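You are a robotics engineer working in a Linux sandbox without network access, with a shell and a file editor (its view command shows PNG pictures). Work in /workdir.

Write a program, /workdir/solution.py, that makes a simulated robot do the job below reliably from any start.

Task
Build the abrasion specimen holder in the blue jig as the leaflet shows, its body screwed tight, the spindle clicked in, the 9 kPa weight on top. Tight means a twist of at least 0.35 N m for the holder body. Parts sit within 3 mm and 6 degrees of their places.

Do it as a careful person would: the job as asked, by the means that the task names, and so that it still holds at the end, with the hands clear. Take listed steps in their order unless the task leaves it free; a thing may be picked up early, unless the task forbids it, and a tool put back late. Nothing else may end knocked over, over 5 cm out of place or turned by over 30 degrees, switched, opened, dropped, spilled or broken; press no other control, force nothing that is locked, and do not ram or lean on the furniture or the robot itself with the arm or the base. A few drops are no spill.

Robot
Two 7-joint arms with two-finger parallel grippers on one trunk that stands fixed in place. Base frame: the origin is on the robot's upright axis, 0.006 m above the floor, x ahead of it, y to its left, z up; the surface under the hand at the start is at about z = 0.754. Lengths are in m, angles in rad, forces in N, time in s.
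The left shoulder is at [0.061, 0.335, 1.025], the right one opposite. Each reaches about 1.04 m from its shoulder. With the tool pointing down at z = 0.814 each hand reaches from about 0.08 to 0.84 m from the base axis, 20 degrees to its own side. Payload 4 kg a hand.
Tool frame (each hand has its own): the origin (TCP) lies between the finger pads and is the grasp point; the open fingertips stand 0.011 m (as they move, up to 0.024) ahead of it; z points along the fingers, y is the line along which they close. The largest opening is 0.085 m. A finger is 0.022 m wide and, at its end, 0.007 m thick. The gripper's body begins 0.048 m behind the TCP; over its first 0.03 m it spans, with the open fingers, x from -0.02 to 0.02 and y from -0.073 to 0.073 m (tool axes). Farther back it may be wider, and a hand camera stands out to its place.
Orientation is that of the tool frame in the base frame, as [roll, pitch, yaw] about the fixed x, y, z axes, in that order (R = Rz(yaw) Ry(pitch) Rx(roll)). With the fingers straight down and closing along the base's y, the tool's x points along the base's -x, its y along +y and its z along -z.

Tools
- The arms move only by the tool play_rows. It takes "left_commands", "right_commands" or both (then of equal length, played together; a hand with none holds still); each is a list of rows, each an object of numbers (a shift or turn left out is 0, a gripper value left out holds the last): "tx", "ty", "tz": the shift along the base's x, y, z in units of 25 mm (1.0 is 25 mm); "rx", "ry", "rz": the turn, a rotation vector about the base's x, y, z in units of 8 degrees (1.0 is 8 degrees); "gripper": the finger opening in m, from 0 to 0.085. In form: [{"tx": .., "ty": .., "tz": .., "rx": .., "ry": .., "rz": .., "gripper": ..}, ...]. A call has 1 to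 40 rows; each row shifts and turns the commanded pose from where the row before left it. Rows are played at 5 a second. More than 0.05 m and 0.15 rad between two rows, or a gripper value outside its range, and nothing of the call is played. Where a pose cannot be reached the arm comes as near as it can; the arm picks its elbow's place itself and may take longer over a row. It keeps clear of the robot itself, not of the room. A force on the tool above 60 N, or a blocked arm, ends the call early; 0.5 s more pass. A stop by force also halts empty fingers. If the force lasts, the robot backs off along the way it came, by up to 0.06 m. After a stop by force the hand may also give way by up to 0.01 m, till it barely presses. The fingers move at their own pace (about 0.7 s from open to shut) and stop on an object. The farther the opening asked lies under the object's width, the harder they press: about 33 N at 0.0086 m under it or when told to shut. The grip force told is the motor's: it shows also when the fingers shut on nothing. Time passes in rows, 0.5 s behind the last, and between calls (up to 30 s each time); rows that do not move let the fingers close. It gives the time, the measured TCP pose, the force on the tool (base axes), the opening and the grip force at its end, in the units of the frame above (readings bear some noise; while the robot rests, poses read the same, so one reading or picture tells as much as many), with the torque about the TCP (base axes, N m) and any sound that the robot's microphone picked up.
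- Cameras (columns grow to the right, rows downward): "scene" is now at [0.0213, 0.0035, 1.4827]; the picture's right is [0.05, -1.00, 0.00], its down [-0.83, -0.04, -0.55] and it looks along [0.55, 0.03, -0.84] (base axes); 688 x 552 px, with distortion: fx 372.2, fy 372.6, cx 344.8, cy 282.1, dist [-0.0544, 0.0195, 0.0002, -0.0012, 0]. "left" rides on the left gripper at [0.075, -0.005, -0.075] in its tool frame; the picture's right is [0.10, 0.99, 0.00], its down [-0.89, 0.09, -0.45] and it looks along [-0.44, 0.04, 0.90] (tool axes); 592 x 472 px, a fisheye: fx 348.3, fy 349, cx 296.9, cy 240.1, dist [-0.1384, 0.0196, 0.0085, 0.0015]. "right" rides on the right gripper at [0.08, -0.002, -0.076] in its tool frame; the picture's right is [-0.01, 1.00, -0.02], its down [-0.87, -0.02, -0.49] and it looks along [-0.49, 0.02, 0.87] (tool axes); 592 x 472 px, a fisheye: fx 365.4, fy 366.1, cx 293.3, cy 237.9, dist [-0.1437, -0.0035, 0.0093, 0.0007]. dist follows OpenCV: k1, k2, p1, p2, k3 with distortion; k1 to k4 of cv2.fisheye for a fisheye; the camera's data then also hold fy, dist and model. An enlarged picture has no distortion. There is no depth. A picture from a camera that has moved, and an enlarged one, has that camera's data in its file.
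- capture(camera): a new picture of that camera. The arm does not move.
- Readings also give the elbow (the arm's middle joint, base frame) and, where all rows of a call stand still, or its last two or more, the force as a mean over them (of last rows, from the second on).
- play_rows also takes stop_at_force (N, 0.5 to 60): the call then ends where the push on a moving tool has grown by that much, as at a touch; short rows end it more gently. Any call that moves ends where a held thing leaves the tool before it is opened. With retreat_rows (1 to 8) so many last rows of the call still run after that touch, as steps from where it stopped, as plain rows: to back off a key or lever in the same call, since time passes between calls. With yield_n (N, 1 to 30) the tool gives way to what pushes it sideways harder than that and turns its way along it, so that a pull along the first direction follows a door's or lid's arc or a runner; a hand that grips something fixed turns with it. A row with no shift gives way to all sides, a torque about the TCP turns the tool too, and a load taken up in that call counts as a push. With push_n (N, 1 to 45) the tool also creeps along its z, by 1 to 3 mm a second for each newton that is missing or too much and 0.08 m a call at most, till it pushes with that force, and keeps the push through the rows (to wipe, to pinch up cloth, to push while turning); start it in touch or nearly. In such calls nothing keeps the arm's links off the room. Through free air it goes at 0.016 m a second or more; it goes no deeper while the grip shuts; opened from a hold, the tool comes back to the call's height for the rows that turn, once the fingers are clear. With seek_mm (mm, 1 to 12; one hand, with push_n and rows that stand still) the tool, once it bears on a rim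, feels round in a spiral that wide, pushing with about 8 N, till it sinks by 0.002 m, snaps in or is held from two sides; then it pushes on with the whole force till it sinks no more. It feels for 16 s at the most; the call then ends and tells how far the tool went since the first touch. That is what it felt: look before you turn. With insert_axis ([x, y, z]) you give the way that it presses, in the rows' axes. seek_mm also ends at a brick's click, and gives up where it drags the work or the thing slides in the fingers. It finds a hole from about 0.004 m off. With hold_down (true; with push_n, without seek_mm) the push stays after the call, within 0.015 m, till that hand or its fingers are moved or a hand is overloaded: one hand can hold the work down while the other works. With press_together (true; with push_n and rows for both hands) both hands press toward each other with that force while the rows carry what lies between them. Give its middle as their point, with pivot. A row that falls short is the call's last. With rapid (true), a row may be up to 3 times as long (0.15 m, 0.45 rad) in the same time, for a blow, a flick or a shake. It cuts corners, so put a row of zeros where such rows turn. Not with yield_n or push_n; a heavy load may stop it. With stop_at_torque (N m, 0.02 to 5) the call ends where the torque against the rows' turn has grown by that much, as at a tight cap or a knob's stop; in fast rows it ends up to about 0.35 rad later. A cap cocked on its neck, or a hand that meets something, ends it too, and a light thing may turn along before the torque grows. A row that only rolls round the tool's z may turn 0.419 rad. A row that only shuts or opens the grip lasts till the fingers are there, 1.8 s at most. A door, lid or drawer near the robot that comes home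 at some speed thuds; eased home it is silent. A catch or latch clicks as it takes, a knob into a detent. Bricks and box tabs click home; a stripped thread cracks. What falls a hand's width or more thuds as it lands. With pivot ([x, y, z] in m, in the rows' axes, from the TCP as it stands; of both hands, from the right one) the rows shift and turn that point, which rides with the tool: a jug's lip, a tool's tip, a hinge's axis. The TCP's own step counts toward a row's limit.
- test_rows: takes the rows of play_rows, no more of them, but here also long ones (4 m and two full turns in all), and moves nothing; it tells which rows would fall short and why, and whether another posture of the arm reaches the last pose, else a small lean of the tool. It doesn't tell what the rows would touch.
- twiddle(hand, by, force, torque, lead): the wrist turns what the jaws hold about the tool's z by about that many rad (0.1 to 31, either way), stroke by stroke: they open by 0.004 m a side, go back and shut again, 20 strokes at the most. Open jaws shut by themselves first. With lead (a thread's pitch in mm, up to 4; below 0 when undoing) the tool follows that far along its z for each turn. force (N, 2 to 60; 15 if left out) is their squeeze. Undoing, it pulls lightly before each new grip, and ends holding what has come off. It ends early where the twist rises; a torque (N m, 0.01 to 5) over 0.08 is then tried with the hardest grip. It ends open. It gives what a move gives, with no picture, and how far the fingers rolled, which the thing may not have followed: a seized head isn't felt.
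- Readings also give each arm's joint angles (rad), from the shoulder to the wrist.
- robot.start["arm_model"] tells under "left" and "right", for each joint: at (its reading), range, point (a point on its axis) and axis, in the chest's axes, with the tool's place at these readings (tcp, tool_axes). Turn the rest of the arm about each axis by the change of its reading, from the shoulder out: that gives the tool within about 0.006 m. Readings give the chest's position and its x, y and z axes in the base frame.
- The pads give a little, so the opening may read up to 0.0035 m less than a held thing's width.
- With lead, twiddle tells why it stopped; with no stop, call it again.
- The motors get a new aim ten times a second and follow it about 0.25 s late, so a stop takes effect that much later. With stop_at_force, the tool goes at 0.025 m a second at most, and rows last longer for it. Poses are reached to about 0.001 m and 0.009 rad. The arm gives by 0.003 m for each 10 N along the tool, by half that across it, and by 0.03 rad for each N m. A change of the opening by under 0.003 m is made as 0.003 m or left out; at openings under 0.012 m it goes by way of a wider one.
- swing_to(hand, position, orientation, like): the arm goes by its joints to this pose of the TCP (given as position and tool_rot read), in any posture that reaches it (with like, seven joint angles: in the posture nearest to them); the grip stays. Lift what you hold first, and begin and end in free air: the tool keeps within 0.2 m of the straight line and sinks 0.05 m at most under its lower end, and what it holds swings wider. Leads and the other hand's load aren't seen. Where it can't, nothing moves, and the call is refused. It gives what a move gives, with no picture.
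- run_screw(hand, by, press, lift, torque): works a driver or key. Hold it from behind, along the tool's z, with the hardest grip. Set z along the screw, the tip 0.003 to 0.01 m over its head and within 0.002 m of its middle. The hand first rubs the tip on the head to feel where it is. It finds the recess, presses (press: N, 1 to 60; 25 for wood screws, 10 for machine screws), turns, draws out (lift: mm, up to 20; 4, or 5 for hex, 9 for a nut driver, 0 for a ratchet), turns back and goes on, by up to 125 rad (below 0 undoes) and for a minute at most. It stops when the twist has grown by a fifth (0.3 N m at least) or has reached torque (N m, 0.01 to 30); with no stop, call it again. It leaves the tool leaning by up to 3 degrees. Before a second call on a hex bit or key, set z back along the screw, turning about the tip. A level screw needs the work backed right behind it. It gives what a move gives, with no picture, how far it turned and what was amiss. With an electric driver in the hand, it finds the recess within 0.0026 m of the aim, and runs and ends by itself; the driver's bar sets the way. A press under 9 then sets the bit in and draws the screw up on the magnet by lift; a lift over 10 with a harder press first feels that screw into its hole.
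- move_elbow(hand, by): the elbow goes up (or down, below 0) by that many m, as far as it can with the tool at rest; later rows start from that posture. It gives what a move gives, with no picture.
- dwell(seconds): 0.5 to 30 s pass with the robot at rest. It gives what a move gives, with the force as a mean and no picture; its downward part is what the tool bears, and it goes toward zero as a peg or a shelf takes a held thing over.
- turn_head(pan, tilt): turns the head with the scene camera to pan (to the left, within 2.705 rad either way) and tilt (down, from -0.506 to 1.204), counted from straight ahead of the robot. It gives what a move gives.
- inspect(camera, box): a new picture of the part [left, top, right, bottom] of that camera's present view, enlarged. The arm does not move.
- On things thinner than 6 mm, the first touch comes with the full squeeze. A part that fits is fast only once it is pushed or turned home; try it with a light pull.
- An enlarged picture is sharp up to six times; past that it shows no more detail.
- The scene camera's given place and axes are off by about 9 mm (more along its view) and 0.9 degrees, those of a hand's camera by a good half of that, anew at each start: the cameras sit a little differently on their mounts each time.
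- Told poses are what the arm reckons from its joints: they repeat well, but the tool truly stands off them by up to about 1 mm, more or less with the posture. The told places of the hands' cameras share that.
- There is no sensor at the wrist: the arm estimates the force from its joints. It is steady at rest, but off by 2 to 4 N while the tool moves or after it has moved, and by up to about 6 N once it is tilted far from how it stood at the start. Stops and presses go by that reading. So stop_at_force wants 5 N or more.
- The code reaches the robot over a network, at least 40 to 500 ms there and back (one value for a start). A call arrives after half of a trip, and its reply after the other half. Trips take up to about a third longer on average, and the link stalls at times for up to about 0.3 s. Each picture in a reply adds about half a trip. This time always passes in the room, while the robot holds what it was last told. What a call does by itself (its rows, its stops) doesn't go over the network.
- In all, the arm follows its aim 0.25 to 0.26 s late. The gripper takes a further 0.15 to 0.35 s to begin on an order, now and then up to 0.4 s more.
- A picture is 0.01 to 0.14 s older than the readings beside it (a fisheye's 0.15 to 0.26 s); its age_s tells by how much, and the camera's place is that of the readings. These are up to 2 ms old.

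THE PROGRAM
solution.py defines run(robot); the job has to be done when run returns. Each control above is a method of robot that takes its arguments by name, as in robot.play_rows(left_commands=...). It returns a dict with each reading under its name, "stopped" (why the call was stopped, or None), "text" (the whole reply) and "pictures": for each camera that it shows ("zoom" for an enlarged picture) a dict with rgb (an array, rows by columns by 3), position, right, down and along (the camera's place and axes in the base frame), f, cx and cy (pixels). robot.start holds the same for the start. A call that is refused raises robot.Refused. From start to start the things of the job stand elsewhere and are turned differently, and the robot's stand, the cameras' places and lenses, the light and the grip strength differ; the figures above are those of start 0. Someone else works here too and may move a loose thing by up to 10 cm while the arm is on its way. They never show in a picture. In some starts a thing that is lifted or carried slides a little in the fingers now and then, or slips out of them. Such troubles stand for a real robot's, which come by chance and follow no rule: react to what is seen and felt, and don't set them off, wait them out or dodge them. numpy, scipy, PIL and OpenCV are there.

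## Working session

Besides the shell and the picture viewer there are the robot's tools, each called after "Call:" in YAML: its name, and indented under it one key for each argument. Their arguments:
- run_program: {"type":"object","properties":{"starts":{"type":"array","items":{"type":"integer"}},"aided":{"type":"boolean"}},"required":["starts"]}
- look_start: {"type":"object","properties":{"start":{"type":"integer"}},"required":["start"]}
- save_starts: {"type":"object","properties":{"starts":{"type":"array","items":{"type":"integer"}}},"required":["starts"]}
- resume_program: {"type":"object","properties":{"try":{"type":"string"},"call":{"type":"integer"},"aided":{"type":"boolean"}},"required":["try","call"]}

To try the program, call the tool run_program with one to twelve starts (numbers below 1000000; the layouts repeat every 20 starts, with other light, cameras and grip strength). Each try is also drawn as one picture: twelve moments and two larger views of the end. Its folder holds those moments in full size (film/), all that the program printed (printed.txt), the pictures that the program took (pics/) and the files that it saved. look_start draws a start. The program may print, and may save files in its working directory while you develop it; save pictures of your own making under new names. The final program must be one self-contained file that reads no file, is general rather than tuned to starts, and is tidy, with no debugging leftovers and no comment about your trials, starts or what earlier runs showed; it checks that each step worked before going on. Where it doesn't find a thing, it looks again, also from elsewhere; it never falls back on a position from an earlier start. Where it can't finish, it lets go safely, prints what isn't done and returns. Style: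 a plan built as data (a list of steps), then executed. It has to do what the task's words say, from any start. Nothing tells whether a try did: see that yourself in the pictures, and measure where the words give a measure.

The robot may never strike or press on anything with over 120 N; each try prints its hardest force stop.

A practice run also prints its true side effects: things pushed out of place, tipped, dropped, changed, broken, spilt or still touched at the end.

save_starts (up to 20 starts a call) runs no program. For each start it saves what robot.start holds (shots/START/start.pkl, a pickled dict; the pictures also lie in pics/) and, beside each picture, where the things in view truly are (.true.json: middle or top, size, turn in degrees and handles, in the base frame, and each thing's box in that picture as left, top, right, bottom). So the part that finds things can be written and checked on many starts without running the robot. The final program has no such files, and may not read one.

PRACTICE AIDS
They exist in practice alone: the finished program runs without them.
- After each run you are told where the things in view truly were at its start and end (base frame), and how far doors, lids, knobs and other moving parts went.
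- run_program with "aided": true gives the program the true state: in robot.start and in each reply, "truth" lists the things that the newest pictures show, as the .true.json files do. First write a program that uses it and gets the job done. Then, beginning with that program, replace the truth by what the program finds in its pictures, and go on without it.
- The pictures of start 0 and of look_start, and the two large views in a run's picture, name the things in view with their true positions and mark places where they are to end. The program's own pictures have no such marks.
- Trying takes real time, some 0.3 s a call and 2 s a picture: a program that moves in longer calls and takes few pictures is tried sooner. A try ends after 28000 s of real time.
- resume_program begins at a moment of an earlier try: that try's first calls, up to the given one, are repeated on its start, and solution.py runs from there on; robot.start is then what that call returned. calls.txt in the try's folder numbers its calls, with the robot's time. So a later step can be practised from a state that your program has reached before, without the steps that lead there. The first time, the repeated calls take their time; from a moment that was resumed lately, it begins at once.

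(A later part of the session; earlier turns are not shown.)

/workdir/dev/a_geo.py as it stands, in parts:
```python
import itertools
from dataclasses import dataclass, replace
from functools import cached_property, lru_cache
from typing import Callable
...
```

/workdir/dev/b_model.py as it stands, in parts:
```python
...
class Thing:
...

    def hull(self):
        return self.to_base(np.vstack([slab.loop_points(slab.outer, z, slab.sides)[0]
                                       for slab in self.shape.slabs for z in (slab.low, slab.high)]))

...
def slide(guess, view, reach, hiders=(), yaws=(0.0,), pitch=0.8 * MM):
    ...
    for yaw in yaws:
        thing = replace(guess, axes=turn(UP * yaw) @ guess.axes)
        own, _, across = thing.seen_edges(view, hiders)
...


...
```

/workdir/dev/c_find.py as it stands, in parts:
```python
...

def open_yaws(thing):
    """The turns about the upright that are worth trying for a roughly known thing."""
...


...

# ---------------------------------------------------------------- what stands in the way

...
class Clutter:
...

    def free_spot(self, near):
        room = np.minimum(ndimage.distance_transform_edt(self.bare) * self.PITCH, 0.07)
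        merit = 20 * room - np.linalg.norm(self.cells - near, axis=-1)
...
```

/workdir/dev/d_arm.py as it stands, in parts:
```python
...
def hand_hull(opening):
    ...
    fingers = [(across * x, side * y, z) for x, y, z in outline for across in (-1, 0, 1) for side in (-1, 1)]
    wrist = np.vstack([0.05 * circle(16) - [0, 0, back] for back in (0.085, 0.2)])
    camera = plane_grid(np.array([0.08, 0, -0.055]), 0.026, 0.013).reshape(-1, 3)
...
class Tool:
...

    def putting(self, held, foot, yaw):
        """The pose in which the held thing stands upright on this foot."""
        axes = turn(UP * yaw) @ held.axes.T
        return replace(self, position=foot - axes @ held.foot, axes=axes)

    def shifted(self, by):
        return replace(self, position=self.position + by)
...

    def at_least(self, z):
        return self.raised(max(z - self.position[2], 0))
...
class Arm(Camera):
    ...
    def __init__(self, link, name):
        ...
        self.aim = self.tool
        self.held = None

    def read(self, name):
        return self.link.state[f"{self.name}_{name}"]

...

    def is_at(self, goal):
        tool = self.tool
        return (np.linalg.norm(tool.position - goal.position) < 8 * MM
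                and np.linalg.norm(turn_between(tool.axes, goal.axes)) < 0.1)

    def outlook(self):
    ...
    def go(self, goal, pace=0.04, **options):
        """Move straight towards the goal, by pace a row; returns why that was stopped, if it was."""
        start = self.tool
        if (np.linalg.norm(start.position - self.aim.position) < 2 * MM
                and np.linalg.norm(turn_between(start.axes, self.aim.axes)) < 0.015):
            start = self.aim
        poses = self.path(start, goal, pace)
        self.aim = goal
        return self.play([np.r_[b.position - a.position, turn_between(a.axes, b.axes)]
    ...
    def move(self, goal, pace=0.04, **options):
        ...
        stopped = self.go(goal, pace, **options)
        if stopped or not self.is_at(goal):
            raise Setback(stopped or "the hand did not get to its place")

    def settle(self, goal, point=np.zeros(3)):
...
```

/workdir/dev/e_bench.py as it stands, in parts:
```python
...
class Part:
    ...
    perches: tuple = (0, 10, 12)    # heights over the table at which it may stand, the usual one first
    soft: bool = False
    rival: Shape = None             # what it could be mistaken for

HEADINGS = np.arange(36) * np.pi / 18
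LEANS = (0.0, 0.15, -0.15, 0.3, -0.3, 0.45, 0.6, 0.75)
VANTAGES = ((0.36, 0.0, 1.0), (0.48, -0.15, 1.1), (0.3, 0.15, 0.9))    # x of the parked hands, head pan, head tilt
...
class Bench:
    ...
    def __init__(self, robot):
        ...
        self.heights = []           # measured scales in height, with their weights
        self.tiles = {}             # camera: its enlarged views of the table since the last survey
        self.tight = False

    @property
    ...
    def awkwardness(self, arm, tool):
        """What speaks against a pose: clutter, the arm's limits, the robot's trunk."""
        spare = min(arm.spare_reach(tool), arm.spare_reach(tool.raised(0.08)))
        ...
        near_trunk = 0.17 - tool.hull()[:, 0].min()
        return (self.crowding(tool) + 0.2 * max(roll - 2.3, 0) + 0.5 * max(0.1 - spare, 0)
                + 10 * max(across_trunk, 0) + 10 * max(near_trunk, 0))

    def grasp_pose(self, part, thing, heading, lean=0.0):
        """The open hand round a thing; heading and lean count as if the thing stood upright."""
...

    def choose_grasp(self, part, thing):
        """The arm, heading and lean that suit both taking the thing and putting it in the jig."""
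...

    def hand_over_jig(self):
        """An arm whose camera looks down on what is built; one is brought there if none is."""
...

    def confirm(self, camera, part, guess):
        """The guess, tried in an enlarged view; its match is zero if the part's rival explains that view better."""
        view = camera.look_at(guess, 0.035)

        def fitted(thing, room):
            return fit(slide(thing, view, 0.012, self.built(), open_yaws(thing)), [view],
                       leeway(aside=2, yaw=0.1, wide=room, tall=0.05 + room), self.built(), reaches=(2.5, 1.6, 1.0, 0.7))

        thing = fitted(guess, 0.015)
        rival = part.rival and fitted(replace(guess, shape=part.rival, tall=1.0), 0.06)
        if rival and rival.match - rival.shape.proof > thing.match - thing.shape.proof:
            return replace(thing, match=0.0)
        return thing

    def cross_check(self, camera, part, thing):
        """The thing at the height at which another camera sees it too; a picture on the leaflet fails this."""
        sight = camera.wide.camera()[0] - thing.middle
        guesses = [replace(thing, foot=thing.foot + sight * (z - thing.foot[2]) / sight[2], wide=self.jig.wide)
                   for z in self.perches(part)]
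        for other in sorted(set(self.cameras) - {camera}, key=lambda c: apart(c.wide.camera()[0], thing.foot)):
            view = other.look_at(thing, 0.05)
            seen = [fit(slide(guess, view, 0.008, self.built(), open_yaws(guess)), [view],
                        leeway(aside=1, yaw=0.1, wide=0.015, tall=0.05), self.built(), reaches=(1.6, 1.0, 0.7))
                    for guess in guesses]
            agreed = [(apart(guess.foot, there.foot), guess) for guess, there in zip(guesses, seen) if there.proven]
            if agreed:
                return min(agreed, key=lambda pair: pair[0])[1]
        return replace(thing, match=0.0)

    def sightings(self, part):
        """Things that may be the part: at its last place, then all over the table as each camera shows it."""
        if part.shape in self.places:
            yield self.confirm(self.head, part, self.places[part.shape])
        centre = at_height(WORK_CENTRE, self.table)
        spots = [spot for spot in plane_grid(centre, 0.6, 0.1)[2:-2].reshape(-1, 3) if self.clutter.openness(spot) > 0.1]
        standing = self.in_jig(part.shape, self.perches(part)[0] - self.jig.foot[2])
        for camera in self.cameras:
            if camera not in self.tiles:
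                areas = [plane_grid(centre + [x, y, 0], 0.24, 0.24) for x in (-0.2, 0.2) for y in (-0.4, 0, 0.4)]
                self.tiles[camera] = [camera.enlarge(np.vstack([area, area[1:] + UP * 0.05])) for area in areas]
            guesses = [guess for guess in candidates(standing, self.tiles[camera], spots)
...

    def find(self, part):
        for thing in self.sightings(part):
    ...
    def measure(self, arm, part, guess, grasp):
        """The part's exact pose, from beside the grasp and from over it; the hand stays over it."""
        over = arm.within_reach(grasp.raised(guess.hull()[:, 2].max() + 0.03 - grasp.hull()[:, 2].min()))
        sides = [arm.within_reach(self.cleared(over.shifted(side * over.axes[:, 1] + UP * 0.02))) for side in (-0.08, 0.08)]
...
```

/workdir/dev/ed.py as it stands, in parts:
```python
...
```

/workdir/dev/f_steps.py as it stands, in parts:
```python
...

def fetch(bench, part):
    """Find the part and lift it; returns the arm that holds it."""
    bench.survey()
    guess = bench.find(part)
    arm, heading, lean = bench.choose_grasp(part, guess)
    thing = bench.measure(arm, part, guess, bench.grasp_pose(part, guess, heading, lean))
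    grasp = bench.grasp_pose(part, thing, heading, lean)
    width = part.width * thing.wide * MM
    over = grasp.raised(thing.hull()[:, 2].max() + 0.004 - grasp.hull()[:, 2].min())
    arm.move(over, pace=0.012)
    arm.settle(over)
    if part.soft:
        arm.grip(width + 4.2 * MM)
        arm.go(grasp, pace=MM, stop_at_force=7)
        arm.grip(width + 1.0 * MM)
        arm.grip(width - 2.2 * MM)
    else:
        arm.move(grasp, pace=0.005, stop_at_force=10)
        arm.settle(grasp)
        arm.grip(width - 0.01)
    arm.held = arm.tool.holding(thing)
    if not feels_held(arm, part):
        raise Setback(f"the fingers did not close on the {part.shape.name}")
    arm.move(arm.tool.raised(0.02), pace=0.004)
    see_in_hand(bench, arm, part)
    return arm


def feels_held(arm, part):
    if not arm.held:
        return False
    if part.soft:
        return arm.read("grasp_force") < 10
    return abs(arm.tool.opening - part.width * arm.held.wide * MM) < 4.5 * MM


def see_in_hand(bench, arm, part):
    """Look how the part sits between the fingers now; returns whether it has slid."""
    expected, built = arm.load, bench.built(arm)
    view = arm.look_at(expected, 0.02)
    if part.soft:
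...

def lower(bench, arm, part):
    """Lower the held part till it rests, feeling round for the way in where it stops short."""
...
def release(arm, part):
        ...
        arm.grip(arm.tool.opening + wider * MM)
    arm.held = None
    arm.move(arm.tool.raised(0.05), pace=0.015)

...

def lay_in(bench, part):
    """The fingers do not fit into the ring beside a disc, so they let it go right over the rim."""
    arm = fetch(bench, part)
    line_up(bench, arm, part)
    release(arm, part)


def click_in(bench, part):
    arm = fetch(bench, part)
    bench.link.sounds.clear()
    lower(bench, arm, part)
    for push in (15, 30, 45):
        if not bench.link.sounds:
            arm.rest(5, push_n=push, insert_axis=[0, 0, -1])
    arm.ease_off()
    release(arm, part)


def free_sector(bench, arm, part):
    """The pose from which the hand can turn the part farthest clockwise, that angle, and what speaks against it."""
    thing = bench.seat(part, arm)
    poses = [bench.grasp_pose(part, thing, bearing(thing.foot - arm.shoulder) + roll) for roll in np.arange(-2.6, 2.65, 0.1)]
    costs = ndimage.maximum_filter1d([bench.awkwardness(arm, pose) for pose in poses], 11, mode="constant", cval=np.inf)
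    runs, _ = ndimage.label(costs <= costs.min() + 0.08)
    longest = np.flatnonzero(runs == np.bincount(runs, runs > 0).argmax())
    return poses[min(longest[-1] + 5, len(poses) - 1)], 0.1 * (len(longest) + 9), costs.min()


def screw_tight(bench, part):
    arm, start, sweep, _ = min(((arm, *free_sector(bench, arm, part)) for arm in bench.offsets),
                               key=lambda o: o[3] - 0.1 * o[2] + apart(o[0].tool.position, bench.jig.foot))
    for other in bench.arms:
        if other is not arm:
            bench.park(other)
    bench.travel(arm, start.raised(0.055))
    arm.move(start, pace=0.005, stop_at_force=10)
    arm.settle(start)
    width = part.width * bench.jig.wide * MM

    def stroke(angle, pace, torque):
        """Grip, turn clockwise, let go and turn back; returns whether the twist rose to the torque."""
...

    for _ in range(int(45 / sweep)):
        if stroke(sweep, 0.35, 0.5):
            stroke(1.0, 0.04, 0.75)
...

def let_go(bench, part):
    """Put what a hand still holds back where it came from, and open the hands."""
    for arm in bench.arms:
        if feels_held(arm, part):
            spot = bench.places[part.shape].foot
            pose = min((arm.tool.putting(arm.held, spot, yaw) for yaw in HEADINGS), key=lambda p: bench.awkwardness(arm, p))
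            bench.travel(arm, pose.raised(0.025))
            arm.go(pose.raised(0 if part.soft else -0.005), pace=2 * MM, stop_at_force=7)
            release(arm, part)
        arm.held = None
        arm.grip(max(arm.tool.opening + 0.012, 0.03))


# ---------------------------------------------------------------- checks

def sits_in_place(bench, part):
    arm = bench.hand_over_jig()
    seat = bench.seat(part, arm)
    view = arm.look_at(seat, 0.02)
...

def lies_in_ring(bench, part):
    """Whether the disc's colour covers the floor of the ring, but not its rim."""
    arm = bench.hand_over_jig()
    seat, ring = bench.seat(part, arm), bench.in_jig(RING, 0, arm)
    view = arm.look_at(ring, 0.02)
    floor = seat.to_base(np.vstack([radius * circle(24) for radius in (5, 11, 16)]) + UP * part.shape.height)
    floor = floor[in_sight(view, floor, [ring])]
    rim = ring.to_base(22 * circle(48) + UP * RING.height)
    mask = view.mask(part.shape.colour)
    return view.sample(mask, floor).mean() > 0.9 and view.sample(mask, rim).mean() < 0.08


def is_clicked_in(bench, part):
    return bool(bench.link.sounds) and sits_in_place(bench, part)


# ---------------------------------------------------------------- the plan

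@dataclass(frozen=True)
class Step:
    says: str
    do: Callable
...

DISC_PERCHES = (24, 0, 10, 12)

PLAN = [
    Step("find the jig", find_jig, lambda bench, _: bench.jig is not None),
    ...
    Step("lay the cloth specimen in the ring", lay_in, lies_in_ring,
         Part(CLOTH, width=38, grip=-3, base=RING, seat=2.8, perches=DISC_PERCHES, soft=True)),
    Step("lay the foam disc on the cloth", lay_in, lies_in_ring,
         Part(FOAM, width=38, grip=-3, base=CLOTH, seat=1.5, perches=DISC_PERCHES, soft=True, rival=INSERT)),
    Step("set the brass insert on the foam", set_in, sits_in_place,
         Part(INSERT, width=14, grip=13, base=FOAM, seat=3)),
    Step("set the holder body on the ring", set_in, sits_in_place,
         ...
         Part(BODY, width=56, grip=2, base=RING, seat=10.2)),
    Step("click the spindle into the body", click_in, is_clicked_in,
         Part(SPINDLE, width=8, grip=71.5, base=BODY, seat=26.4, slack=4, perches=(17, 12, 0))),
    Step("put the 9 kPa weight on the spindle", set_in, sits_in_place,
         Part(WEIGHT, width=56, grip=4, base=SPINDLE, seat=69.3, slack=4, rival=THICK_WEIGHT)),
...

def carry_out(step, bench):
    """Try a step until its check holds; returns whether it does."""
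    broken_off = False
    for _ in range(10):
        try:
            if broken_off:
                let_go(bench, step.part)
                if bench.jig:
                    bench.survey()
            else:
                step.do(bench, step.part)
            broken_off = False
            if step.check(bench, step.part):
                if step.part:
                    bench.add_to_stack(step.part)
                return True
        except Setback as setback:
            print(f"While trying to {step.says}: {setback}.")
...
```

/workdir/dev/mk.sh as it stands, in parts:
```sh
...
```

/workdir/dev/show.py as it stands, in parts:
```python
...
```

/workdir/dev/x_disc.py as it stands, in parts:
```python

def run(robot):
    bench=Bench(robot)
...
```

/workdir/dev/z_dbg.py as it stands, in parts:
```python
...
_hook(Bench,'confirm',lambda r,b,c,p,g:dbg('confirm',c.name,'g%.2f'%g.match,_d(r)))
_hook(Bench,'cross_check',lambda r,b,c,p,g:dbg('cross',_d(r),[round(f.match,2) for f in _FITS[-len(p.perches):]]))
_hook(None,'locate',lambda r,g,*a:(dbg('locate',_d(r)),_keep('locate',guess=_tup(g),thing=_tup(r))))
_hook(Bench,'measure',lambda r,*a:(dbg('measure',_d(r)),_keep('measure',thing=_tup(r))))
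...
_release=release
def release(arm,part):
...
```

```bash
cd /workdir; cat > tmp/t.py <<'E'
exec(open('dev/env.py').read())
import re
ims=[];lab=[]
for run in ('021_start20','021_start22','021_start27'):
    L=loads(run); P={e['n']:e for e in L if 'pic' in e}
    if run.endswith('20'):
        print([(n,tr(e)['small spray bottle']['centre'][1:]) for n,e in P.items() if 'small spray bottle' in tr(e) and n>200][:12])
    for l in open(f'runs/{run}/dbg.txt'):
        m=re.search(r'TEST cloth (\d+) depth (\d) sq ([\d.]+)',l)
        if m:
            e=P[int(m[1])]; im=e['pic']['rgb'][...,::-1]; h,w=im.shape[:2]
            im=(255*(im[h//6:-h//6,w//6:-w//6]/255.)**0.6).astype(np.uint8)
            ims.append(im); lab.append(f"{m[1]} d{m[2]} s{m[3]} t{tr(e)['cloth specimen']['tilt']}")
mont(ims,8,'tmp/a.png',220,lab)
E
python tmp/t.py; sed -n '/^27[0-9] /p' runs/021_start20/trace.txt | cut -c1-110
```

```text
[(207, [0.444, 0.874]), (215, [0.444, 0.874]), (220, [0.444, 0.874]), (227, [0.444, 0.874]), (237, [0.444, 0.874]), (242, [0.444, 0.874]), (248, [0.444, 0.874]), (252, [0.444, 0.874]), (253, [0.444, 0.874]), (254, [0.444, 0.874]), (255, [0.444, 0.874]), (258, [0.444, 0.874])]
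270 t351.6 play_ l 2 [594.8, 284.8, 794.7] [-3.141, 0.002, 0.0] F [-1.4, 0.4, -1.0] g 0.0447 q [-0.22, 0.89, -
271 t352.6 play_ l 2 [594.8, 284.6, 794.6] [-3.138, 0.002, -0.001] F [-0.8, 0.2, -1.3] g 0.042 q [-0.21, 0.89,
272 t354.0 play_ l 2 [594.9, 284.5, 794.8] [-3.141, 0.002, 0.002] F [-1.2, 0.4, -1.5] g 0.038 q [-0.22, 0.89, 
273 t356.2 play_ l 7 [594.9, 284.3, 814.4] [-3.141, 0.002, 0.0] F [-1.0, -1.8, -1.7] g 0.038 q [-0.22, 0.86, -
275 t358.0 play_ l 6 [594.7, 284.3, 925.0] [3.14, 0.001, 0.003] F [0.1, 0.2, -1.5] g 0.038 q [-0.25, 0.72, -0.
276 t359.8 play_ l 6 [595.0, 384.7, 925.1] [3.133, 0.005, -0.295] F [0.9, 0.7, -0.3] g 0.038 q [-0.46, 0.75, -
277 t361.6 play_ l 6 [594.9, 284.5, 925.0] [3.14, 0.004, -0.002] F [-2.0, 1.3, -1.0] g 0.038 q [-0.24, 0.72, -
278 t363.4 play_ l 6 [594.5, 284.6, 814.9] [3.138, 0.005, -0.002] F [1.0, 1.1, 0.6] g 0.038 q [-0.22, 0.86, -0
```

View /workdir/tmp/a.png

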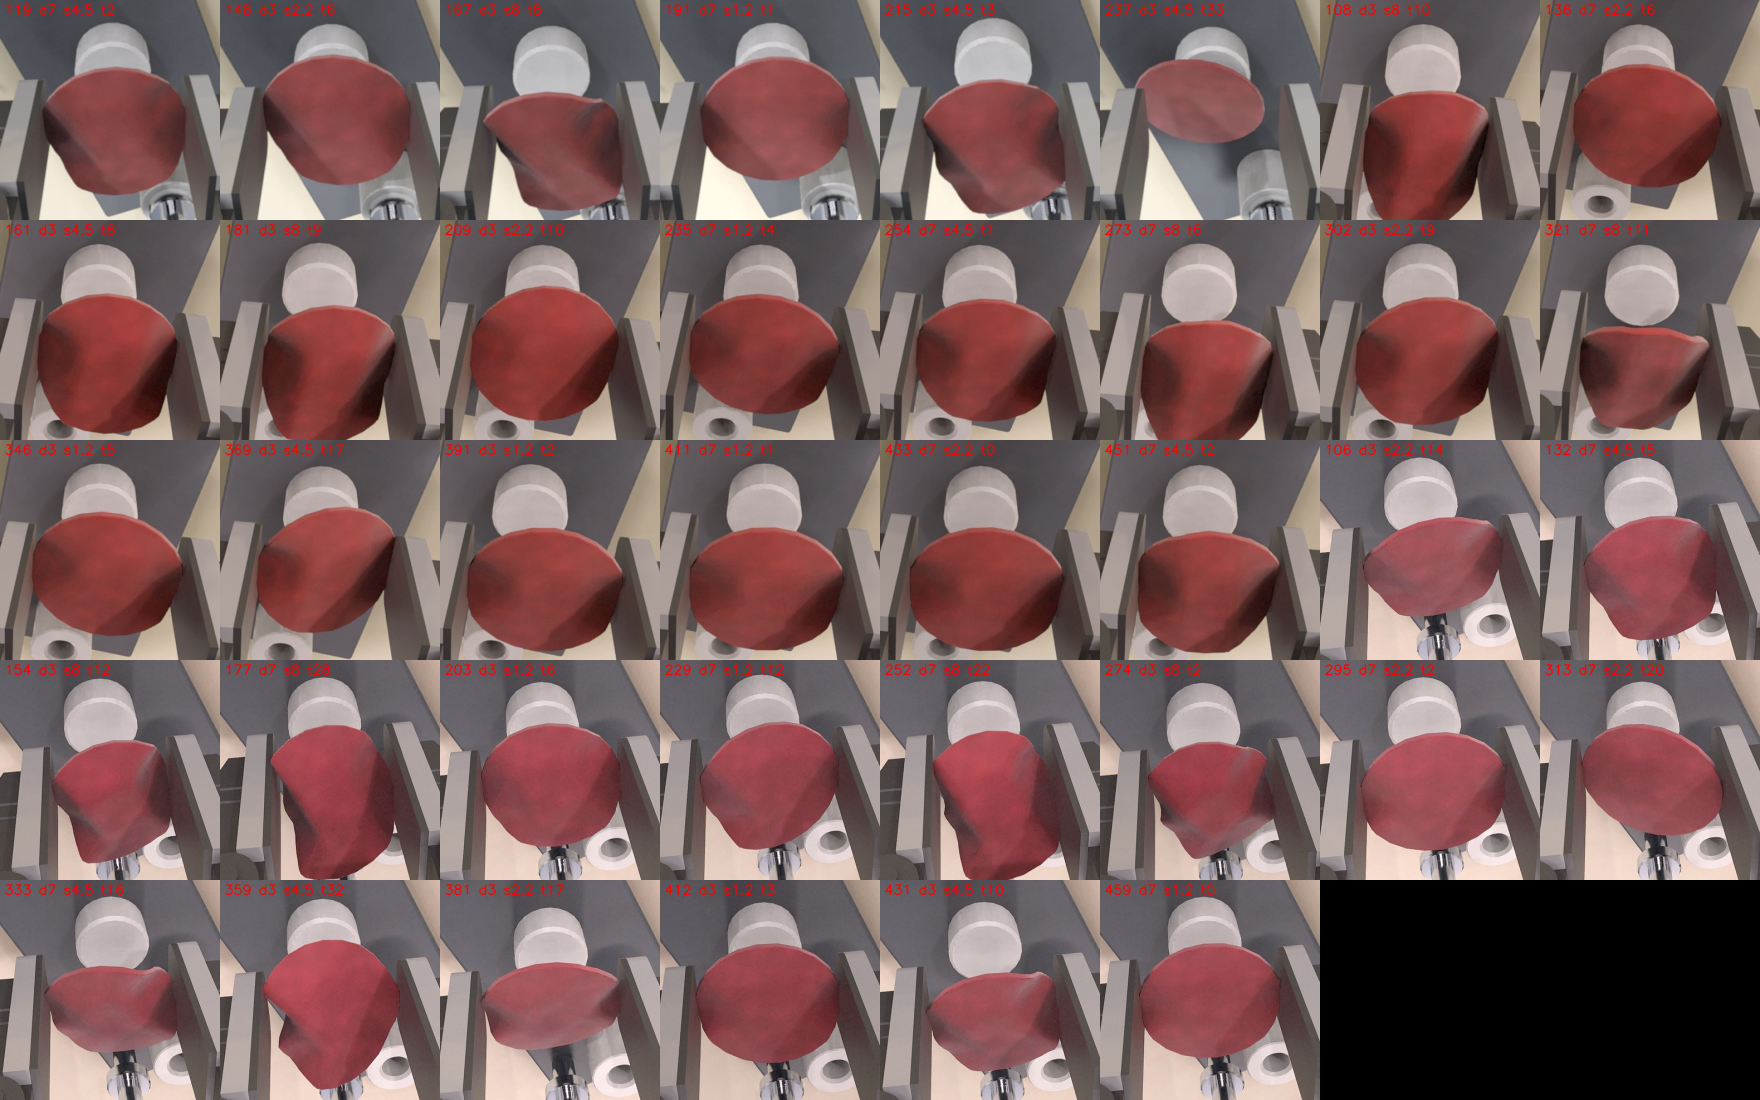

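```bash
cd /workdir && cat > tmp/t.py <<'E'
exec(open('dev/env.py').read())
import re
def feat(e,depth,col):
    v=vw(e); tool=v.tool
    g=plane_grid(np.array([0,0,tip_lead(tool.opening)-depth*MM-2*MM]),0.035,0.0005).reshape(-1,3)
    g=g[v.sample(v.mask(col),tool.to_base(g))&(abs(g[:,1])<tool.opening/2+0.002)]
    r=(tool.opening+0.002)/2
    c=np.cov(g[:,:2].T)/(r*r/4)
    return 'area %.2f mid %s vx %.2f vy %.2f skew %.2f'%(len(g)*0.0005**2/(np.pi*r*r),np.round(g[:,:2].mean(0)*1000,1),c[0,0],c[1,1],c[0,1])
for run in ('021_start20','021_start22','021_start27'):
    L=loads(run); P={e['n']:e for e in L if 'pic' in e}
    for l in open(f'runs/{run}/dbg.txt'):
        m=re.search(r'TEST cloth (\d+) depth (\d) sq ([\d.]+)',l)
        if m and m[3]!='8':
            e=P[int(m[1])]
            print(m[1],m[2],m[3],tr(e)['cloth specimen']['tilt'],feat(e,int(m[2]),RED))
for run in sorted(glob.glob('runs/01[79]_start*')):
    run=run.split('/')[-1]; L=loads(run); P={e['n']:e for e in L if 'pic' in e}
    for e in [e for e in L if e.get('tag')=='inhand' and e['thing'][0].startswith('cloth')][::2]:
        e=P[e['n']]; print(run,e['n'],tr(e)['cloth specimen']['tilt'],feat(e,3,RED))
E
python tmp/t.py
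```

```text
119 7 4.5 2 area 1.08 mid [-3.4  1.2] vx 1.40 vy 0.86 skew -0.05
148 3 2.2 6 area 0.99 mid [0.  1.2] vx 1.20 vy 0.84 skew -0.10
191 7 1.2 1 area 0.96 mid [ 1.5 -0.1] vx 1.02 vy 0.91 skew 0.00
215 3 4.5 3 area 1.25 mid [-9.   1.1] vx 1.82 vy 0.94 skew -0.17
237 3 4.5 33 area 0.58 mid [ 7.4 -3.3] vx 0.50 vy 0.70 skew -0.12
136 7 2.2 6 area 1.05 mid [-1.4  0.6] vx 1.14 vy 0.98 skew -0.08
161 3 4.5 8 area 1.43 mid [-8.5  0.5] vx 2.05 vy 1.04 skew -0.09
209 3 2.2 10 area 1.20 mid [-3.9 -0.2] vx 1.43 vy 1.02 skew 0.04
235 7 1.2 4 area 1.09 mid [-4.2  0.6] vx 1.16 vy 1.04 skew -0.05
254 7 4.5 1 area 1.19 mid [-6.3  0.3] vx 1.50 vy 0.97 skew -0.05
302 3 2.2 9 area 1.18 mid [-6.5 -0.3] vx 1.54 vy 0.94 skew 0.07
346 3 1.2 5 area 1.08 mid [-3.8  0.6] vx 1.14 vy 1.03 skew -0.07
369 3 4.5 17 area 1.14 mid [-2.5 -0.5] vx 1.48 vy 0.93 skew 0.21
391 3 1.2 2 area 1.21 mid [-9.4  0.7] vx 1.29 vy 1.14 skew -0.01
411 7 1.2 1 area 1.22 mid [-9.1  1.1] vx 1.33 vy 1.12 skew 0.01
433 7 2.2 0 area 1.24 mid [-8.8  0.7] vx 1.36 vy 1.13 skew 0.00
451 7 4.5 2 area 1.32 mid [-10.5  -0.3] vx 1.71 vy 1.05 skew 0.05
106 3 2.2 14 area 0.84 mid [-1.4  0.9] vx 0.75 vy 0.96 skew 0.10
132 7 4.5 5 area 1.26 mid [-6.4  1. ] vx 1.54 vy 1.06 skew -0.03
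203 3 1.2 6 area 1.09 mid [-0.9  0.6] vx 1.16 vy 1.05 skew -0.04
229 7 1.2 12 area 1.05 mid [-0.9  0.4] vx 1.21 vy 0.94 skew 0.09
295 7 2.2 2 area 1.12 mid [-3.7  0.3] vx 1.14 vy 1.11 skew 0.04
313 7 2.2 20 area 0.97 mid [0.2 0.9] vx 1.04 vy 1.00 skew -0.29
333 7 4.5 16 area 0.87 mid [-3.3  1.2] vx 0.78 vy 1.01 skew -0.13
359 3 4.5 32 area 1.22 mid [-2.3  0.3] vx 1.89 vy 0.84 skew 0.01
381 3 2.2 17 area 0.72 mid [0.3 0.3] vx 0.58 vy 0.91 skew 0.03
412 3 1.2 3 area 1.06 mid [-2.   0.2] vx 1.08 vy 1.04 skew -0.05
431 3 4.5 10 area 1.00 mid [-6.9  1.1] vx 0.98 vy 1.04 skew -0.03
459 7 1.2 0 area 0.98 mid [ 0.5 -0.2] vx 0.96 vy 1.02 skew 0.02
017_start30 147 4 area 1.10 mid [-2.2  0.1] vx 1.22 vy 1.01 skew 0.04
017_start31 145 12 area 1.24 mid [-5.4 -0.2] vx 1.56 vy 0.99 skew -0.01
017_start31 230 1 area 0.83 mid [1.1 0.6] vx 1.19 vy 0.61 skew -0.03
017_start31 276 9 area 0.96 mid [-2.   0.7] vx 1.17 vy 0.82 skew -0.14
017_start33 163 9 area 1.08 mid [-3.3 -0.7] vx 1.07 vy 1.11 skew 0.13
017_start34 120 4 area 0.98 mid [-1.   0.3] vx 1.05 vy 0.91 skew -0.06
017_start35 175 7 area 1.21 mid [-5.2 -0.4] vx 1.48 vy 0.99 skew 0.02
019_start24 118 2 area 1.00 mid [-2.3  0.4] vx 1.09 vy 0.92 skew -0.03
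019_start26 144 22 area 1.04 mid [-1.2 -1.3] vx 1.25 vy 0.93 skew 0.26
019_start32 160 8 area 1.23 mid [-6.  -0.2] vx 1.50 vy 1.02 skew 0.03
019_start34 125 10 area 0.96 mid [-3.2 -0.5] vx 0.97 vy 0.97 skew 0.11
019_start36 152 2 area 1.09 mid [-5.   0.1] vx 1.23 vy 0.96 skew -0.03
019_start37 140 4 area 1.12 mid [-4.1  0.7] vx 1.38 vy 0.92 skew -0.08
019_start38 147 1 area 1.11 mid [-6.8 -0.5] vx 1.20 vy 1.03 skew 0.01
```

```bash
cd /workdir; python dev/show.py 019_start26 3 400 132 173 181
```

```text
(no output)
```

View /workdir/tmp/a.png

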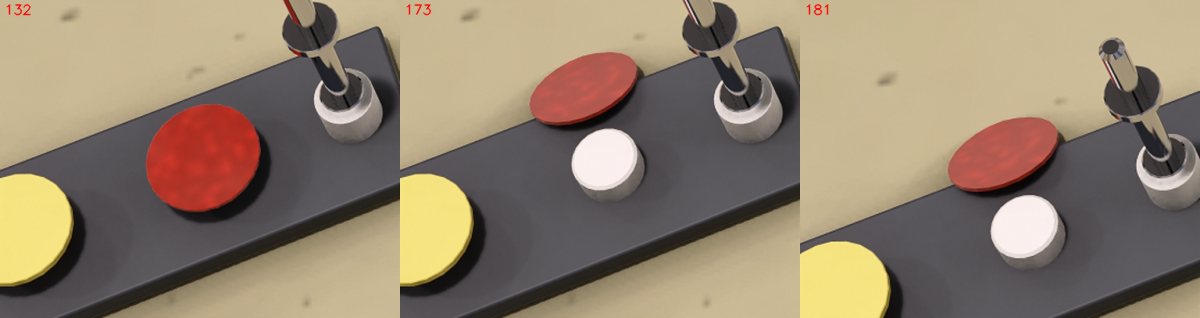

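```bash
cd /workdir && cp -r dev dev_bak_021 && cat > tmp/e.py <<'E'
exec(open('dev/ed.py').read())
sub('a_geo','import itertools\n','import itertools\nfrom contextlib import suppress\n')
# ---- model
sub('b_model','''    def hull(self):
        return self.to_base(np.vstack([slab''','''    def tipped(self, tilts):
        """The thing tipped about its middle by each of the tilts, to all sides."""
        reach = max(self.shape.radius, self.shape.height)
        return [self.turned(side * tilt, self.middle)
                for tilt in tilts for side in circle(int(4 + 0.4 * reach * min(tilt, 1.6)))]

    def hull(self):
        return self.to_base(np.vstack([slab''')
sub('b_model','thing = replace(guess, axes=turn(UP * yaw) @ guess.axes)','thing = replace(guess, axes=guess.axes @ turn(UP * yaw))')
# ---- find
span('c_find','def open_yaws','# ---------------------------------------------------------------- what stands','''def distinct_ones(guesses):
    """The guesses, best first, without those that lie where a better one does."""
    guesses = sorted(guesses, key=lambda guess: -guess.match)[:200]
    return [guess for index, guess in enumerate(guesses)
            if all(apart(guess.middle, better.middle) > 0.012 for better in guesses[:index])]


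def open_yaws(thing):
    """The turns about its own axis that are worth trying for a roughly known thing."""
    return np.arange(6) * np.pi / 18 if thing.shape.slabs[0].sides else (0.0,)


def recognise(guess, view, reach, hiders, sizes=0.015):
    """The guess, fitted to a single view at its own height."""
    room = leeway(aside=2, tilt=0.15 * (guess.tilt > 0.08), yaw=0.1, wide=sizes, tall=0.05 + sizes)
    return fit(slide(guess, view, reach, hiders, open_yaws(guess)), [view], room, hiders, reaches=(2.5, 1.6, 1.0, 0.7))


def triangulate(things, views):
    """The last of the things, moved to where the lines of sight to all of them cross; and by how much they miss."""
    eyes = [view.camera()[0] for view in views]
    middle, miss = crossing(eyes, [unit(thing.middle - eye) for thing, eye in zip(things, eyes)])
    return replace(things[-1], foot=things[-1].foot + middle - things[-1].middle), miss


def locate(guess, views, hiders):
    """The thing near the guess, at whatever height two views from different places agree on."""
    seen = [best(slide(guess.raised(rise), view, 0.03, hiders, open_yaws(guess), 1.2 * MM)
                 for rise in np.linspace(-0.024, 0.024, 7)) for view in views]
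    thing, miss = triangulate(seen, views)
    if miss > 6 * MM:
        return replace(guess, match=0.0)
    room = leeway(aside=3, up=3, tilt=0.06, yaw=0.1, wide=0.01, tall=0.04)
    found = fit(thing, views, room, hiders)
    if found.match < found.shape.proof + 0.05:
        others = [triangulate([slide(pose, view, 0.012, hiders, open_yaws(pose)) for view in views], views)[0]
                  for pose in thing.tipped((0.15, 0.3))]
        found = best([found] + [fit(other, views, room, hiders) for other in others])
    return found


''')
span('c_find','''
    def free_spot''',None,'\n\n')
# ---- arm
sub('d_arm','for back in (0.085, 0.2)])','for back in (0.085, 0.15, 0.22, 0.3)])')
sub('d_arm','''    def putting(self, held, foot, yaw):
        """The pose in which the held thing stands upright on this foot."""
        axes = turn(UP * yaw) @ held.axes.T
''','''    def putting(self, held, foot, axes):
        """The pose in which the held thing has this foot and these axes."""
        axes = axes @ held.axes.T
''')
sub('d_arm','''        self.held = None

    def read''','''        self.held = None
        self.balked = []    # poses that it did not get to

    def read''')
sub('d_arm','''    def is_at(self, goal):
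        tool = self.tool
        return (np.linalg.norm(tool.position - goal.position) < 8 * MM
                and np.linalg.norm(turn_between(tool.axes, goal.axes)) < 0.1)
''','''    def is_at(self, goal):
        return self.tool.is_near(goal, 8 * MM, 0.1)
''')
sub('d_arm','''    def shifted(self, by):''','''    def is_near(self, other, distance, angle):
        return (np.linalg.norm(self.position - other.position) < distance
                and np.linalg.norm(turn_between(self.axes, other.axes)) < angle)

    def shifted(self, by):''')
sub('d_arm','''        start = self.tool
        if (np.linalg.norm(start.position - self.aim.position) < 2 * MM
                and np.linalg.norm(turn_between(start.axes, self.aim.axes)) < 0.015):
            start = self.aim
        poses = self.path(start, goal, pace)
''','''        poses = self.path(self.aim if self.tool.is_near(self.aim, 2 * MM, 0.015) else self.tool, goal, pace)
''')
sub('d_arm','''        if stopped or not self.is_at(goal):
''','''        if stopped or not self.is_at(goal):
            self.balked.append(goal)
''')
# ---- bench
sub('e_bench','''    soft: bool = False
''','''    tilts: tuple = (0.25, 0.5)      # at which it may lie after a fall
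    soft: bool = False
''')
sub('e_bench','LEANS = (0.0, 0.15, -0.15, 0.3, -0.3, 0.45, 0.6, 0.75)','LEANS = np.arange(-7, 8) * 0.15')
sub('e_bench','''        self.tiles = {}             # camera: its enlarged views of the table since the last survey
''','''        self.tiles = {}             # camera: its enlarged views of the table since the last survey
''')
sub('e_bench','''        return (self.crowding(tool) + 0.2 * max(roll - 2.3, 0) + 0.5 * max(0.1 - spare, 0)
                + 10 * max(across_trunk, 0) + 10 * max(near_trunk, 0))
''','''        slant = np.arccos(np.clip(-tool.axes[2, 2], -1, 1))
        balks = sum(tool.is_near(pose, 0.15, 0.6) for pose in arm.balked)
        return (self.crowding(tool) + 0.2 * max(roll - 2.3, 0) + 0.5 * max(0.1 - spare, 0) + 0.1 * balks
                + 10 * max(across_trunk, 0) + 10 * max(near_trunk, 0) + 2 * slant**2 + 10 * abs(tool.axes[2, 1]))
''')
sub('e_bench','''"""What speaks against a pose: clutter, the arm's limits, the robot's trunk."""''','''"""What speaks against a pose: clutter, the arm's limits, the robot's trunk, a slanting hand."""''')
span('e_bench','    def choose_grasp','    def hand_over_jig','''    def choose_grasp(self, part, thing, arms):
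        """The arm and its pose that suit both taking the thing and putting it in the jig."""
        least, choice = np.inf, None
        for lean, arm in itertools.product(sorted(LEANS, key=abs), arms):
            if 2.5 * abs(lean) < least:
                taking, putting = (self.easiest(arm, [self.grasp_pose(part, place, heading, lean) for heading in HEADINGS])
                                   for place in (thing, self.seat(part, arm)))
                cost = self.awkwardness(arm, taking) + self.awkwardness(arm, putting) + 2.5 * abs(lean)
                if cost < least:
                    least, choice = cost, (arm, taking)
        if not choice:
            raise Setback(f"the {part.shape.name} is out of reach")
        return choice

''')
sub('e_bench','''    def grasp_pose(self''','''    def easiest(self, arm, poses):
        """The least awkward of the poses; among equals, the one that the hand has to turn least for."""
        roll = arm.roll(arm.tool)
        return min(poses, key=lambda pose: self.awkwardness(arm, pose) + 0.02 * abs(arm.roll(pose) - roll))

    def grasp_pose(self''')
span('e_bench','    def confirm','    def find(self','''    def confirm(self, camera, part, guess):
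        """The guess, tried in an enlarged view; its match is zero if the part's rival explains that view better."""
        view = camera.look_at(guess, 0.035)
        thing = recognise(guess, view, 0.012, self.built())
        rival = part.rival and recognise(replace(guess, shape=part.rival, tall=1.0), view, 0.012, self.built(), 0.06)
        if rival and rival.match - rival.shape.proof > thing.match - thing.shape.proof:
            return replace(thing, match=0.0)
        return thing

    def cross_check(self, camera, thing):
        """The thing at the height at which another camera sees it too; a picture on the leaflet fails this."""
        sight = camera.wide.camera()[0] - thing.middle
        rises = self.table + np.arange(0, 0.045, 0.01) - thing.hull()[:, 2].min()
        guesses = [replace(thing, foot=thing.foot + sight * rise / sight[2], wide=self.jig.wide) for rise in rises]
        for other in sorted(set(self.cameras) - {camera}, key=lambda c: apart(c.wide.camera()[0], thing.foot)):
            view = other.look_at(thing, 0.05)
            there = best(recognise(guess, view, 0.008, self.built()) for guess in guesses)
            if there.proven:
                return triangulate([there, guesses[0]], [view, camera.wide])[0]
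        return replace(thing, match=0.0)

    def search(self, camera, poses):
        """The likeliest places on the table for a thing in one of these poses, as one camera shows it."""
        centre = at_height(WORK_CENTRE, self.table)
        if camera not in self.tiles:
            areas = [plane_grid(centre + [x, y, 0], 0.24, 0.24) for x in (-0.2, 0.2) for y in (-0.4, 0, 0.4)]
            self.tiles[camera] = [camera.enlarge(np.vstack([area, area[1:] + UP * 0.05])) for area in areas]
        spots = plane_grid(centre, 0.6, 0.1)[2:-2].reshape(-1, 3)
        spots = [spot for spot in spots if self.clutter.openness(spot) > 0.1]
        return distinct_ones(guess for pose in poses for guess in candidates(pose, self.tiles[camera], spots)
                             if guess.match > 0.15 and self.clutter.openness(guess.middle) > 0.45)

    def sightings(self, part):
        """Things that may be the part: at its last place, then standing anywhere, then fallen anywhere."""
        if part.shape in self.places:
            yield self.confirm(self.head, part, self.places[part.shape])
        standing = self.in_jig(part.shape, self.perches(part)[0] - self.jig.foot[2])
        fallen = [pose.raised(self.table - pose.hull()[:, 2].min()) for pose in standing.tipped(part.tilts)]
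        for poses, camera in itertools.product(([standing], fallen), self.cameras):
            guesses = self.search(camera, poses)[:5]
            strong = sum(guess.match > 0.75 * guesses[0].match for guess in guesses[:3])
            for group in (guesses[:strong], guesses[strong:]):
                for thing in sorted((self.confirm(camera, part, guess) for guess in group), key=lambda t: -t.match):
                    if thing.proven:
                        yield self.cross_check(camera, thing)

''')
# ---- steps
span('f_steps','def fetch(','def lower(','''def fetch(bench, part):
    """Find the part and lift it; returns the arm that holds it."""
    bench.survey()
    bench.link.sounds.clear()
    guess = bench.find(part)
    arm, grasp = bench.choose_grasp(part, guess, bench.offsets)
    thing = bench.measure(arm, part, guess, grasp)
    arm, grasp = bench.choose_grasp(part, thing, [arm])
    width = part.width * thing.wide * MM
    over = grasp.over(thing, 0.004)
    if not arm.tool.is_near(over, 0.07, 0.2):
        bench.travel(arm, grasp.over(thing, 0.03))
    arm.move(over, pace=0.012)
    arm.settle(over)
    if part.soft:
        arm.grip(width + 4.8 * MM)
        arm.go(grasp, pace=MM, stop_at_force=7)
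        arm.grip(width + 1.6 * MM)
        arm.grip(width - 1.6 * MM)
    else:
        arm.move(grasp, pace=0.005, stop_at_force=10)
        arm.settle(grasp)
        arm.grip(width - 0.01)
    arm.held = arm.tool.holding(thing)
    if not feels_held(arm, part):
        raise Setback(f"the fingers did not close on the {part.shape.name}")
    arm.move(arm.tool.raised(0.009 if part.soft else 0.02), pace=0.002 if part.soft else 0.004)
    see_in_hand(bench, arm, part)
    if part.soft and abs(disc_outline(arm, part)[1]) > 0.16:
        arm.go(grasp, pace=2 * MM, stop_at_force=7)
        release(arm, part)
        raise Setback(f"the {part.shape.name} hung askew between the fingers")
    return arm


def feels_held(arm, part):
    if part.soft:
        return arm.read("grasp_force") < 10
    return abs(arm.tool.opening - part.width * arm.held.wide * MM) < 4.5 * MM


def disc_outline(arm, part):
    """Whether a soft disc shows between the fingers, and how skewed it is there; a skewed one is about to fall."""
    view, radius = arm.look_at(arm.load, 0.02), arm.held.radius
    points = plane_grid(arm.held.top, 0.035, 0.5 * MM).reshape(-1, 3)
    points = points[view.sample(view.mask(part.shape.colour), arm.tool.to_base(points)) & (abs(points[:, 1]) < radius)]
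    if len(points) * (0.5 * MM)**2 < 0.6 * np.pi * radius**2:
        return False, 0.0
    return points[:, 0].mean() < arm.held.top[0] + 6 * MM, 4 * np.cov(points.T)[0, 1] / radius**2


def see_in_hand(bench, arm, part):
    """Look how the part sits between the fingers now; returns whether it has slid."""
    if part.soft:
        if not disc_outline(arm, part)[0]:
            raise Setback(f"the {part.shape.name} is not seen between the fingers")
        return False
    expected, built = arm.load, bench.built(arm)
    view = arm.look_at(expected, 0.02)
    seen = fit(expected, [view], leeway(aside=1, up=0.3, tilt=0.005, yaw=0.02), built)
    tipped = [expected.turned(arm.tool.axes[:, 1] * angle, arm.tool.position).raised(rise)
              for angle in np.linspace(-0.24, 0.24, 9) for rise in np.linspace(-0.009, 0.006, 6)]
    slid = best(slide(thing, view, 0.012, built) for thing in tipped)
    slid = fit(slid, [view], leeway(aside=2, up=2, tilt=0.04, yaw=0.05), built)
    if slid.match > seen.match + 0.05:
        seen = slid
    if seen.match < 0.8 * part.shape.proof:
        raise Setback(f"the {part.shape.name} is not seen between the fingers")
    arm.held = arm.tool.holding(seen)
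    return np.linalg.norm(seen.foot - expected.foot) > 2 * MM


def line_up(bench, arm, part):
    """Bring the held part just over its place; returns the pose in which it would be seated."""
    seat, summit = bench.seat(part, arm), bench.summit(arm)
    yaws = seat.yaw + HEADINGS[::6 if part.shape.slabs[0].sides else 1]
    seated = bench.easiest(arm, [arm.tool.putting(arm.held, seat.foot, turn(UP * yaw)) for yaw in yaws])
    axes = seated.carrying(arm.held).axes
    for _ in range(4):
        bench.travel(arm, arm.tool.putting(arm.held, summit + UP * 0.02, axes))
        if not see_in_hand(bench, arm, part):
            break
    hover = arm.tool.putting(arm.held, summit + UP * 0.004, axes)
    if part.soft:
        hover = hover.over(bench.in_jig(RING, 0, arm), 1.2 * MM)
    arm.move(hover, pace=0.005)
    arm.settle(hover, arm.held.foot)
    return arm.tool.putting(arm.held, seat.foot, axes)


''')
sub('d_arm','''    def at_least(self, z):''','''    def over(self, thing, gap):
        """The pose, raised or lowered till the whole hand is this far over the thing's top."""
        return self.raised(thing.hull()[:, 2].max() + gap - self.hull()[:, 2].min())

    def at_least(self, z):''')
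sub('e_bench','arm.within_reach(grasp.raised(guess.hull()[:, 2].max() + 0.03 - grasp.hull()[:, 2].min()))','arm.within_reach(grasp.over(guess, 0.03))')
sub('f_steps','''    arm.held = None
    arm.move(arm.tool.raised(0.05), pace=0.015)''','''    arm.held = None
    arm.go(arm.tool.raised(0.05), pace=0.015)''')
span('f_steps','def lay_in(','def free_sector','''def lay_in(bench, part):
    """The fingers do not fit into the ring beside a disc, so they let it go right over the rim."""
    if part.shape not in bench.astray:
        arm = fetch(bench, part)
        line_up(bench, arm, part)
        release(arm, part)
    else:
        nudge_into_ring(bench, part)


def nudge_into_ring(bench, part):
    """Shove a disc that has caught on the rim to the middle, and pat it down."""
    arm = bench.hand_over_jig()
    ring, seat = bench.in_jig(RING, 0, arm), bench.seat(part, arm)
    headings = bearing(bench.astray.pop(part.shape) - ring.foot) + np.array([-0.5, 0.5]) * np.pi
    pose = bench.easiest(arm, [Tool(ring.foot, tool_axes(h), 2 * seat.radius).over(ring, 0.8 * MM) for h in headings])
    reach_down(bench, arm, replace(pose, opening=0.075))
    for opening in np.linspace(0.06, pose.opening, 4):
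        arm.grip(opening)
    arm.grip(pose.opening + 0.01)
    arm.move(pose.raised(0.02), pace=0.005)
    arm.grip(0.012)
    arm.go(replace(pose, opening=0.012).over(seat, 2 * MM), pace=2 * MM, stop_at_force=7)
    arm.go(pose.raised(0.05), pace=0.01)


def reach_down(bench, arm, pose):
    """Bring the open hand round what is built in the jig."""
    for other in bench.arms:
        if other is not arm:
            bench.park(other)
    over = max((pose.over(thing, 0.012) for thing in bench.built(arm)), key=lambda p: p.position[2])
    if apart(arm.tool.position, over.position) < 0.01 and arm.tool.is_near(over, 0.1, 0.2):
        arm.move(over, pace=0.012, grip=over.opening)
    else:
        bench.travel(arm, over)
    arm.move(pose, pace=0.005, stop_at_force=10)
    arm.settle(pose)


def click_in(bench, part):
    arm = bench.hand_over_jig()
    reach_down(bench, *bench.choose_grasp(part, bench.seat(part, arm), [arm]))
    arm.grip(0.0)
    for push in (15, 30, 45):
        if not heard_click(bench):
            arm.rest(5, push_n=push, insert_axis=[0, 0, -1])
    arm.ease_off()
    release(arm, part)


''')
sub('f_steps','''    for other in bench.arms:
        if other is not arm:
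            bench.park(other)
    bench.travel(arm, start.raised(0.055))
    arm.move(start, pace=0.005, stop_at_force=10)
    arm.settle(start)
''','''    reach_down(bench, arm, start)
''')
sub('f_steps','''    for _ in range(int(45 / sweep)):
''','''    for _ in range(int(45 / sweep)):
''')
span('f_steps','def let_go','# ---------------------------------------------------------------- checks','''def let_go(bench, part):
    """Put what a hand still holds back where it came from, open the hands, and look afresh."""
    for arm in bench.arms:
        if arm.held and feels_held(arm, part) and (not part.soft or disc_outline(arm, part)[0]):
            place = bench.places[part.shape]
            pose = arm.tool.putting(arm.held, place.foot, place.axes)
            with suppress(Setback):
                bench.travel(arm, pose.raised(0.025))
            floor = pose.position[2] - (0 if part.soft else 0.02)
            arm.go(arm.tool.raised(floor - arm.tool.position[2]), pace=2 * MM, stop_at_force=7)
            release(arm, part)
        arm.held = None
        arm.grip(max(arm.tool.opening + 0.012, 0.03))
    if bench.jig:
        bench.survey()


''')
span('f_steps','def lies_in_ring','# ---------------------------------------------------------------- the plan','''def lies_in_ring(bench, part):
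    """Whether the disc's colour covers the floor of the ring but not its rim; notes where it has caught on the rim."""
    arm = bench.hand_over_jig()
    seat, ring = bench.seat(part, arm), bench.in_jig(RING, 0, arm)
    view = arm.look_at(ring, 0.02)
    floor = seat.to_base(np.vstack([radius * circle(24) for radius in (5, 11, 16)]) + UP * part.shape.height)
    rim = ring.to_base(22 * circle(48) + UP * RING.height)
    on_floor, on_rim = (view.sample(view.mask(part.shape.colour), points)
                        for points in (floor[in_sight(view, floor, [ring])], rim))
    if on_floor.mean() > 0.9 and on_rim.mean() < 0.08:
        return True
    if on_floor.mean() > 0.3:
        bench.astray[part.shape] = np.average(rim, axis=0, weights=on_rim + 1e-6)
    return False


def heard_click(bench):
    return any("snap" in sound or "click" in sound for sound in bench.link.sounds)


''')
sub('f_steps','''    Step("click the spindle into the body", click_in, is_clicked_in,
         Part(SPINDLE, width=8, grip=71.5, base=BODY, seat=26.4, slack=4, perches=(17, 12, 0))),
''','''    Step("stand the spindle in the body", set_in, sits_in_place,
         Part(SPINDLE, width=8, grip=71.5, base=BODY, seat=27, slack=4, perches=(17, 12, 0), tilts=(1.54,))),
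    Step("click the spindle home", click_in, lambda bench, part: heard_click(bench) and sits_in_place(bench, part),
         Part(SPINDLE, width=8, grip=72.5, base=BODY, seat=26.4)),
''')
sub('f_steps','Part(CLOTH, width=38, grip=-3,','Part(CLOTH, width=38, grip=-5,')
sub('f_steps','Part(FOAM, width=38, grip=-3,','Part(FOAM, width=38, grip=-5,')
sub('f_steps','Part(INSERT, width=14, grip=13, base=FOAM, seat=3)','Part(INSERT, width=14, grip=13, base=FOAM, seat=3, tilts=(0.25, 0.5, 2.05))')
span('f_steps','def carry_out','def run(','''def carry_out(step, bench):
    """Try a step until its check holds; returns whether it does."""
    for _ in range(TRIES):
        for action in (step.do, let_go):
            try:
                action(bench, step.part)
                if not step.check(bench, step.part):
                    break
                if step.part:
                    bench.add_to_stack(step.part)
                return True
            except Setback as setback:
                print(f"While trying to {step.says}: {setback}.")
    return False


''')
sub('f_steps','DISC_PERCHES = (24, 0, 10, 12)\n','DISC_PERCHES = (24, 0, 10, 12)\nTRIES = 8\n')
sub('e_bench','''        self.tight = False
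''','''        self.astray = {}            # shape of a disc: where it has caught on the ring's rim
        self.tight = False
''')
# ---- dbg
sub('z_dbg',"lambda r,b,c,p,g:dbg('cross',_d(r),[round(f.match,2) for f in _FITS[-len(p.perches):]])","lambda r,b,c,g:dbg('cross',_d(r),[round(f.match,2) for f in _FITS[-5:]])")
sub('z_dbg',"lambda r,b,p,t:dbg('grasp',r[0].name,'hd %.2f lean %.2f'%(r[1],r[2]),'awk %.2f'%b.awkwardness(r[0],b.grasp_pose(p,t,r[1],r[2])))","lambda r,b,p,t,a:dbg('grasp',r[0].name,'roll %.2f lean %.2f'%(r[0].roll(r[1]),np.arcsin(t.axes[:,2]@r[1].axes[:,0])),'awk %.2f'%b.awkwardness(*r))")
sub('z_dbg',"_release=release","_hook(None,'disc_outline',lambda r,a,p:dbg('outline',r[0],'%.2f'%r[1]))\n_release=release")
E
python tmp/e.py && sh dev/mk.sh </dev/null
```

```text
(no output)
```

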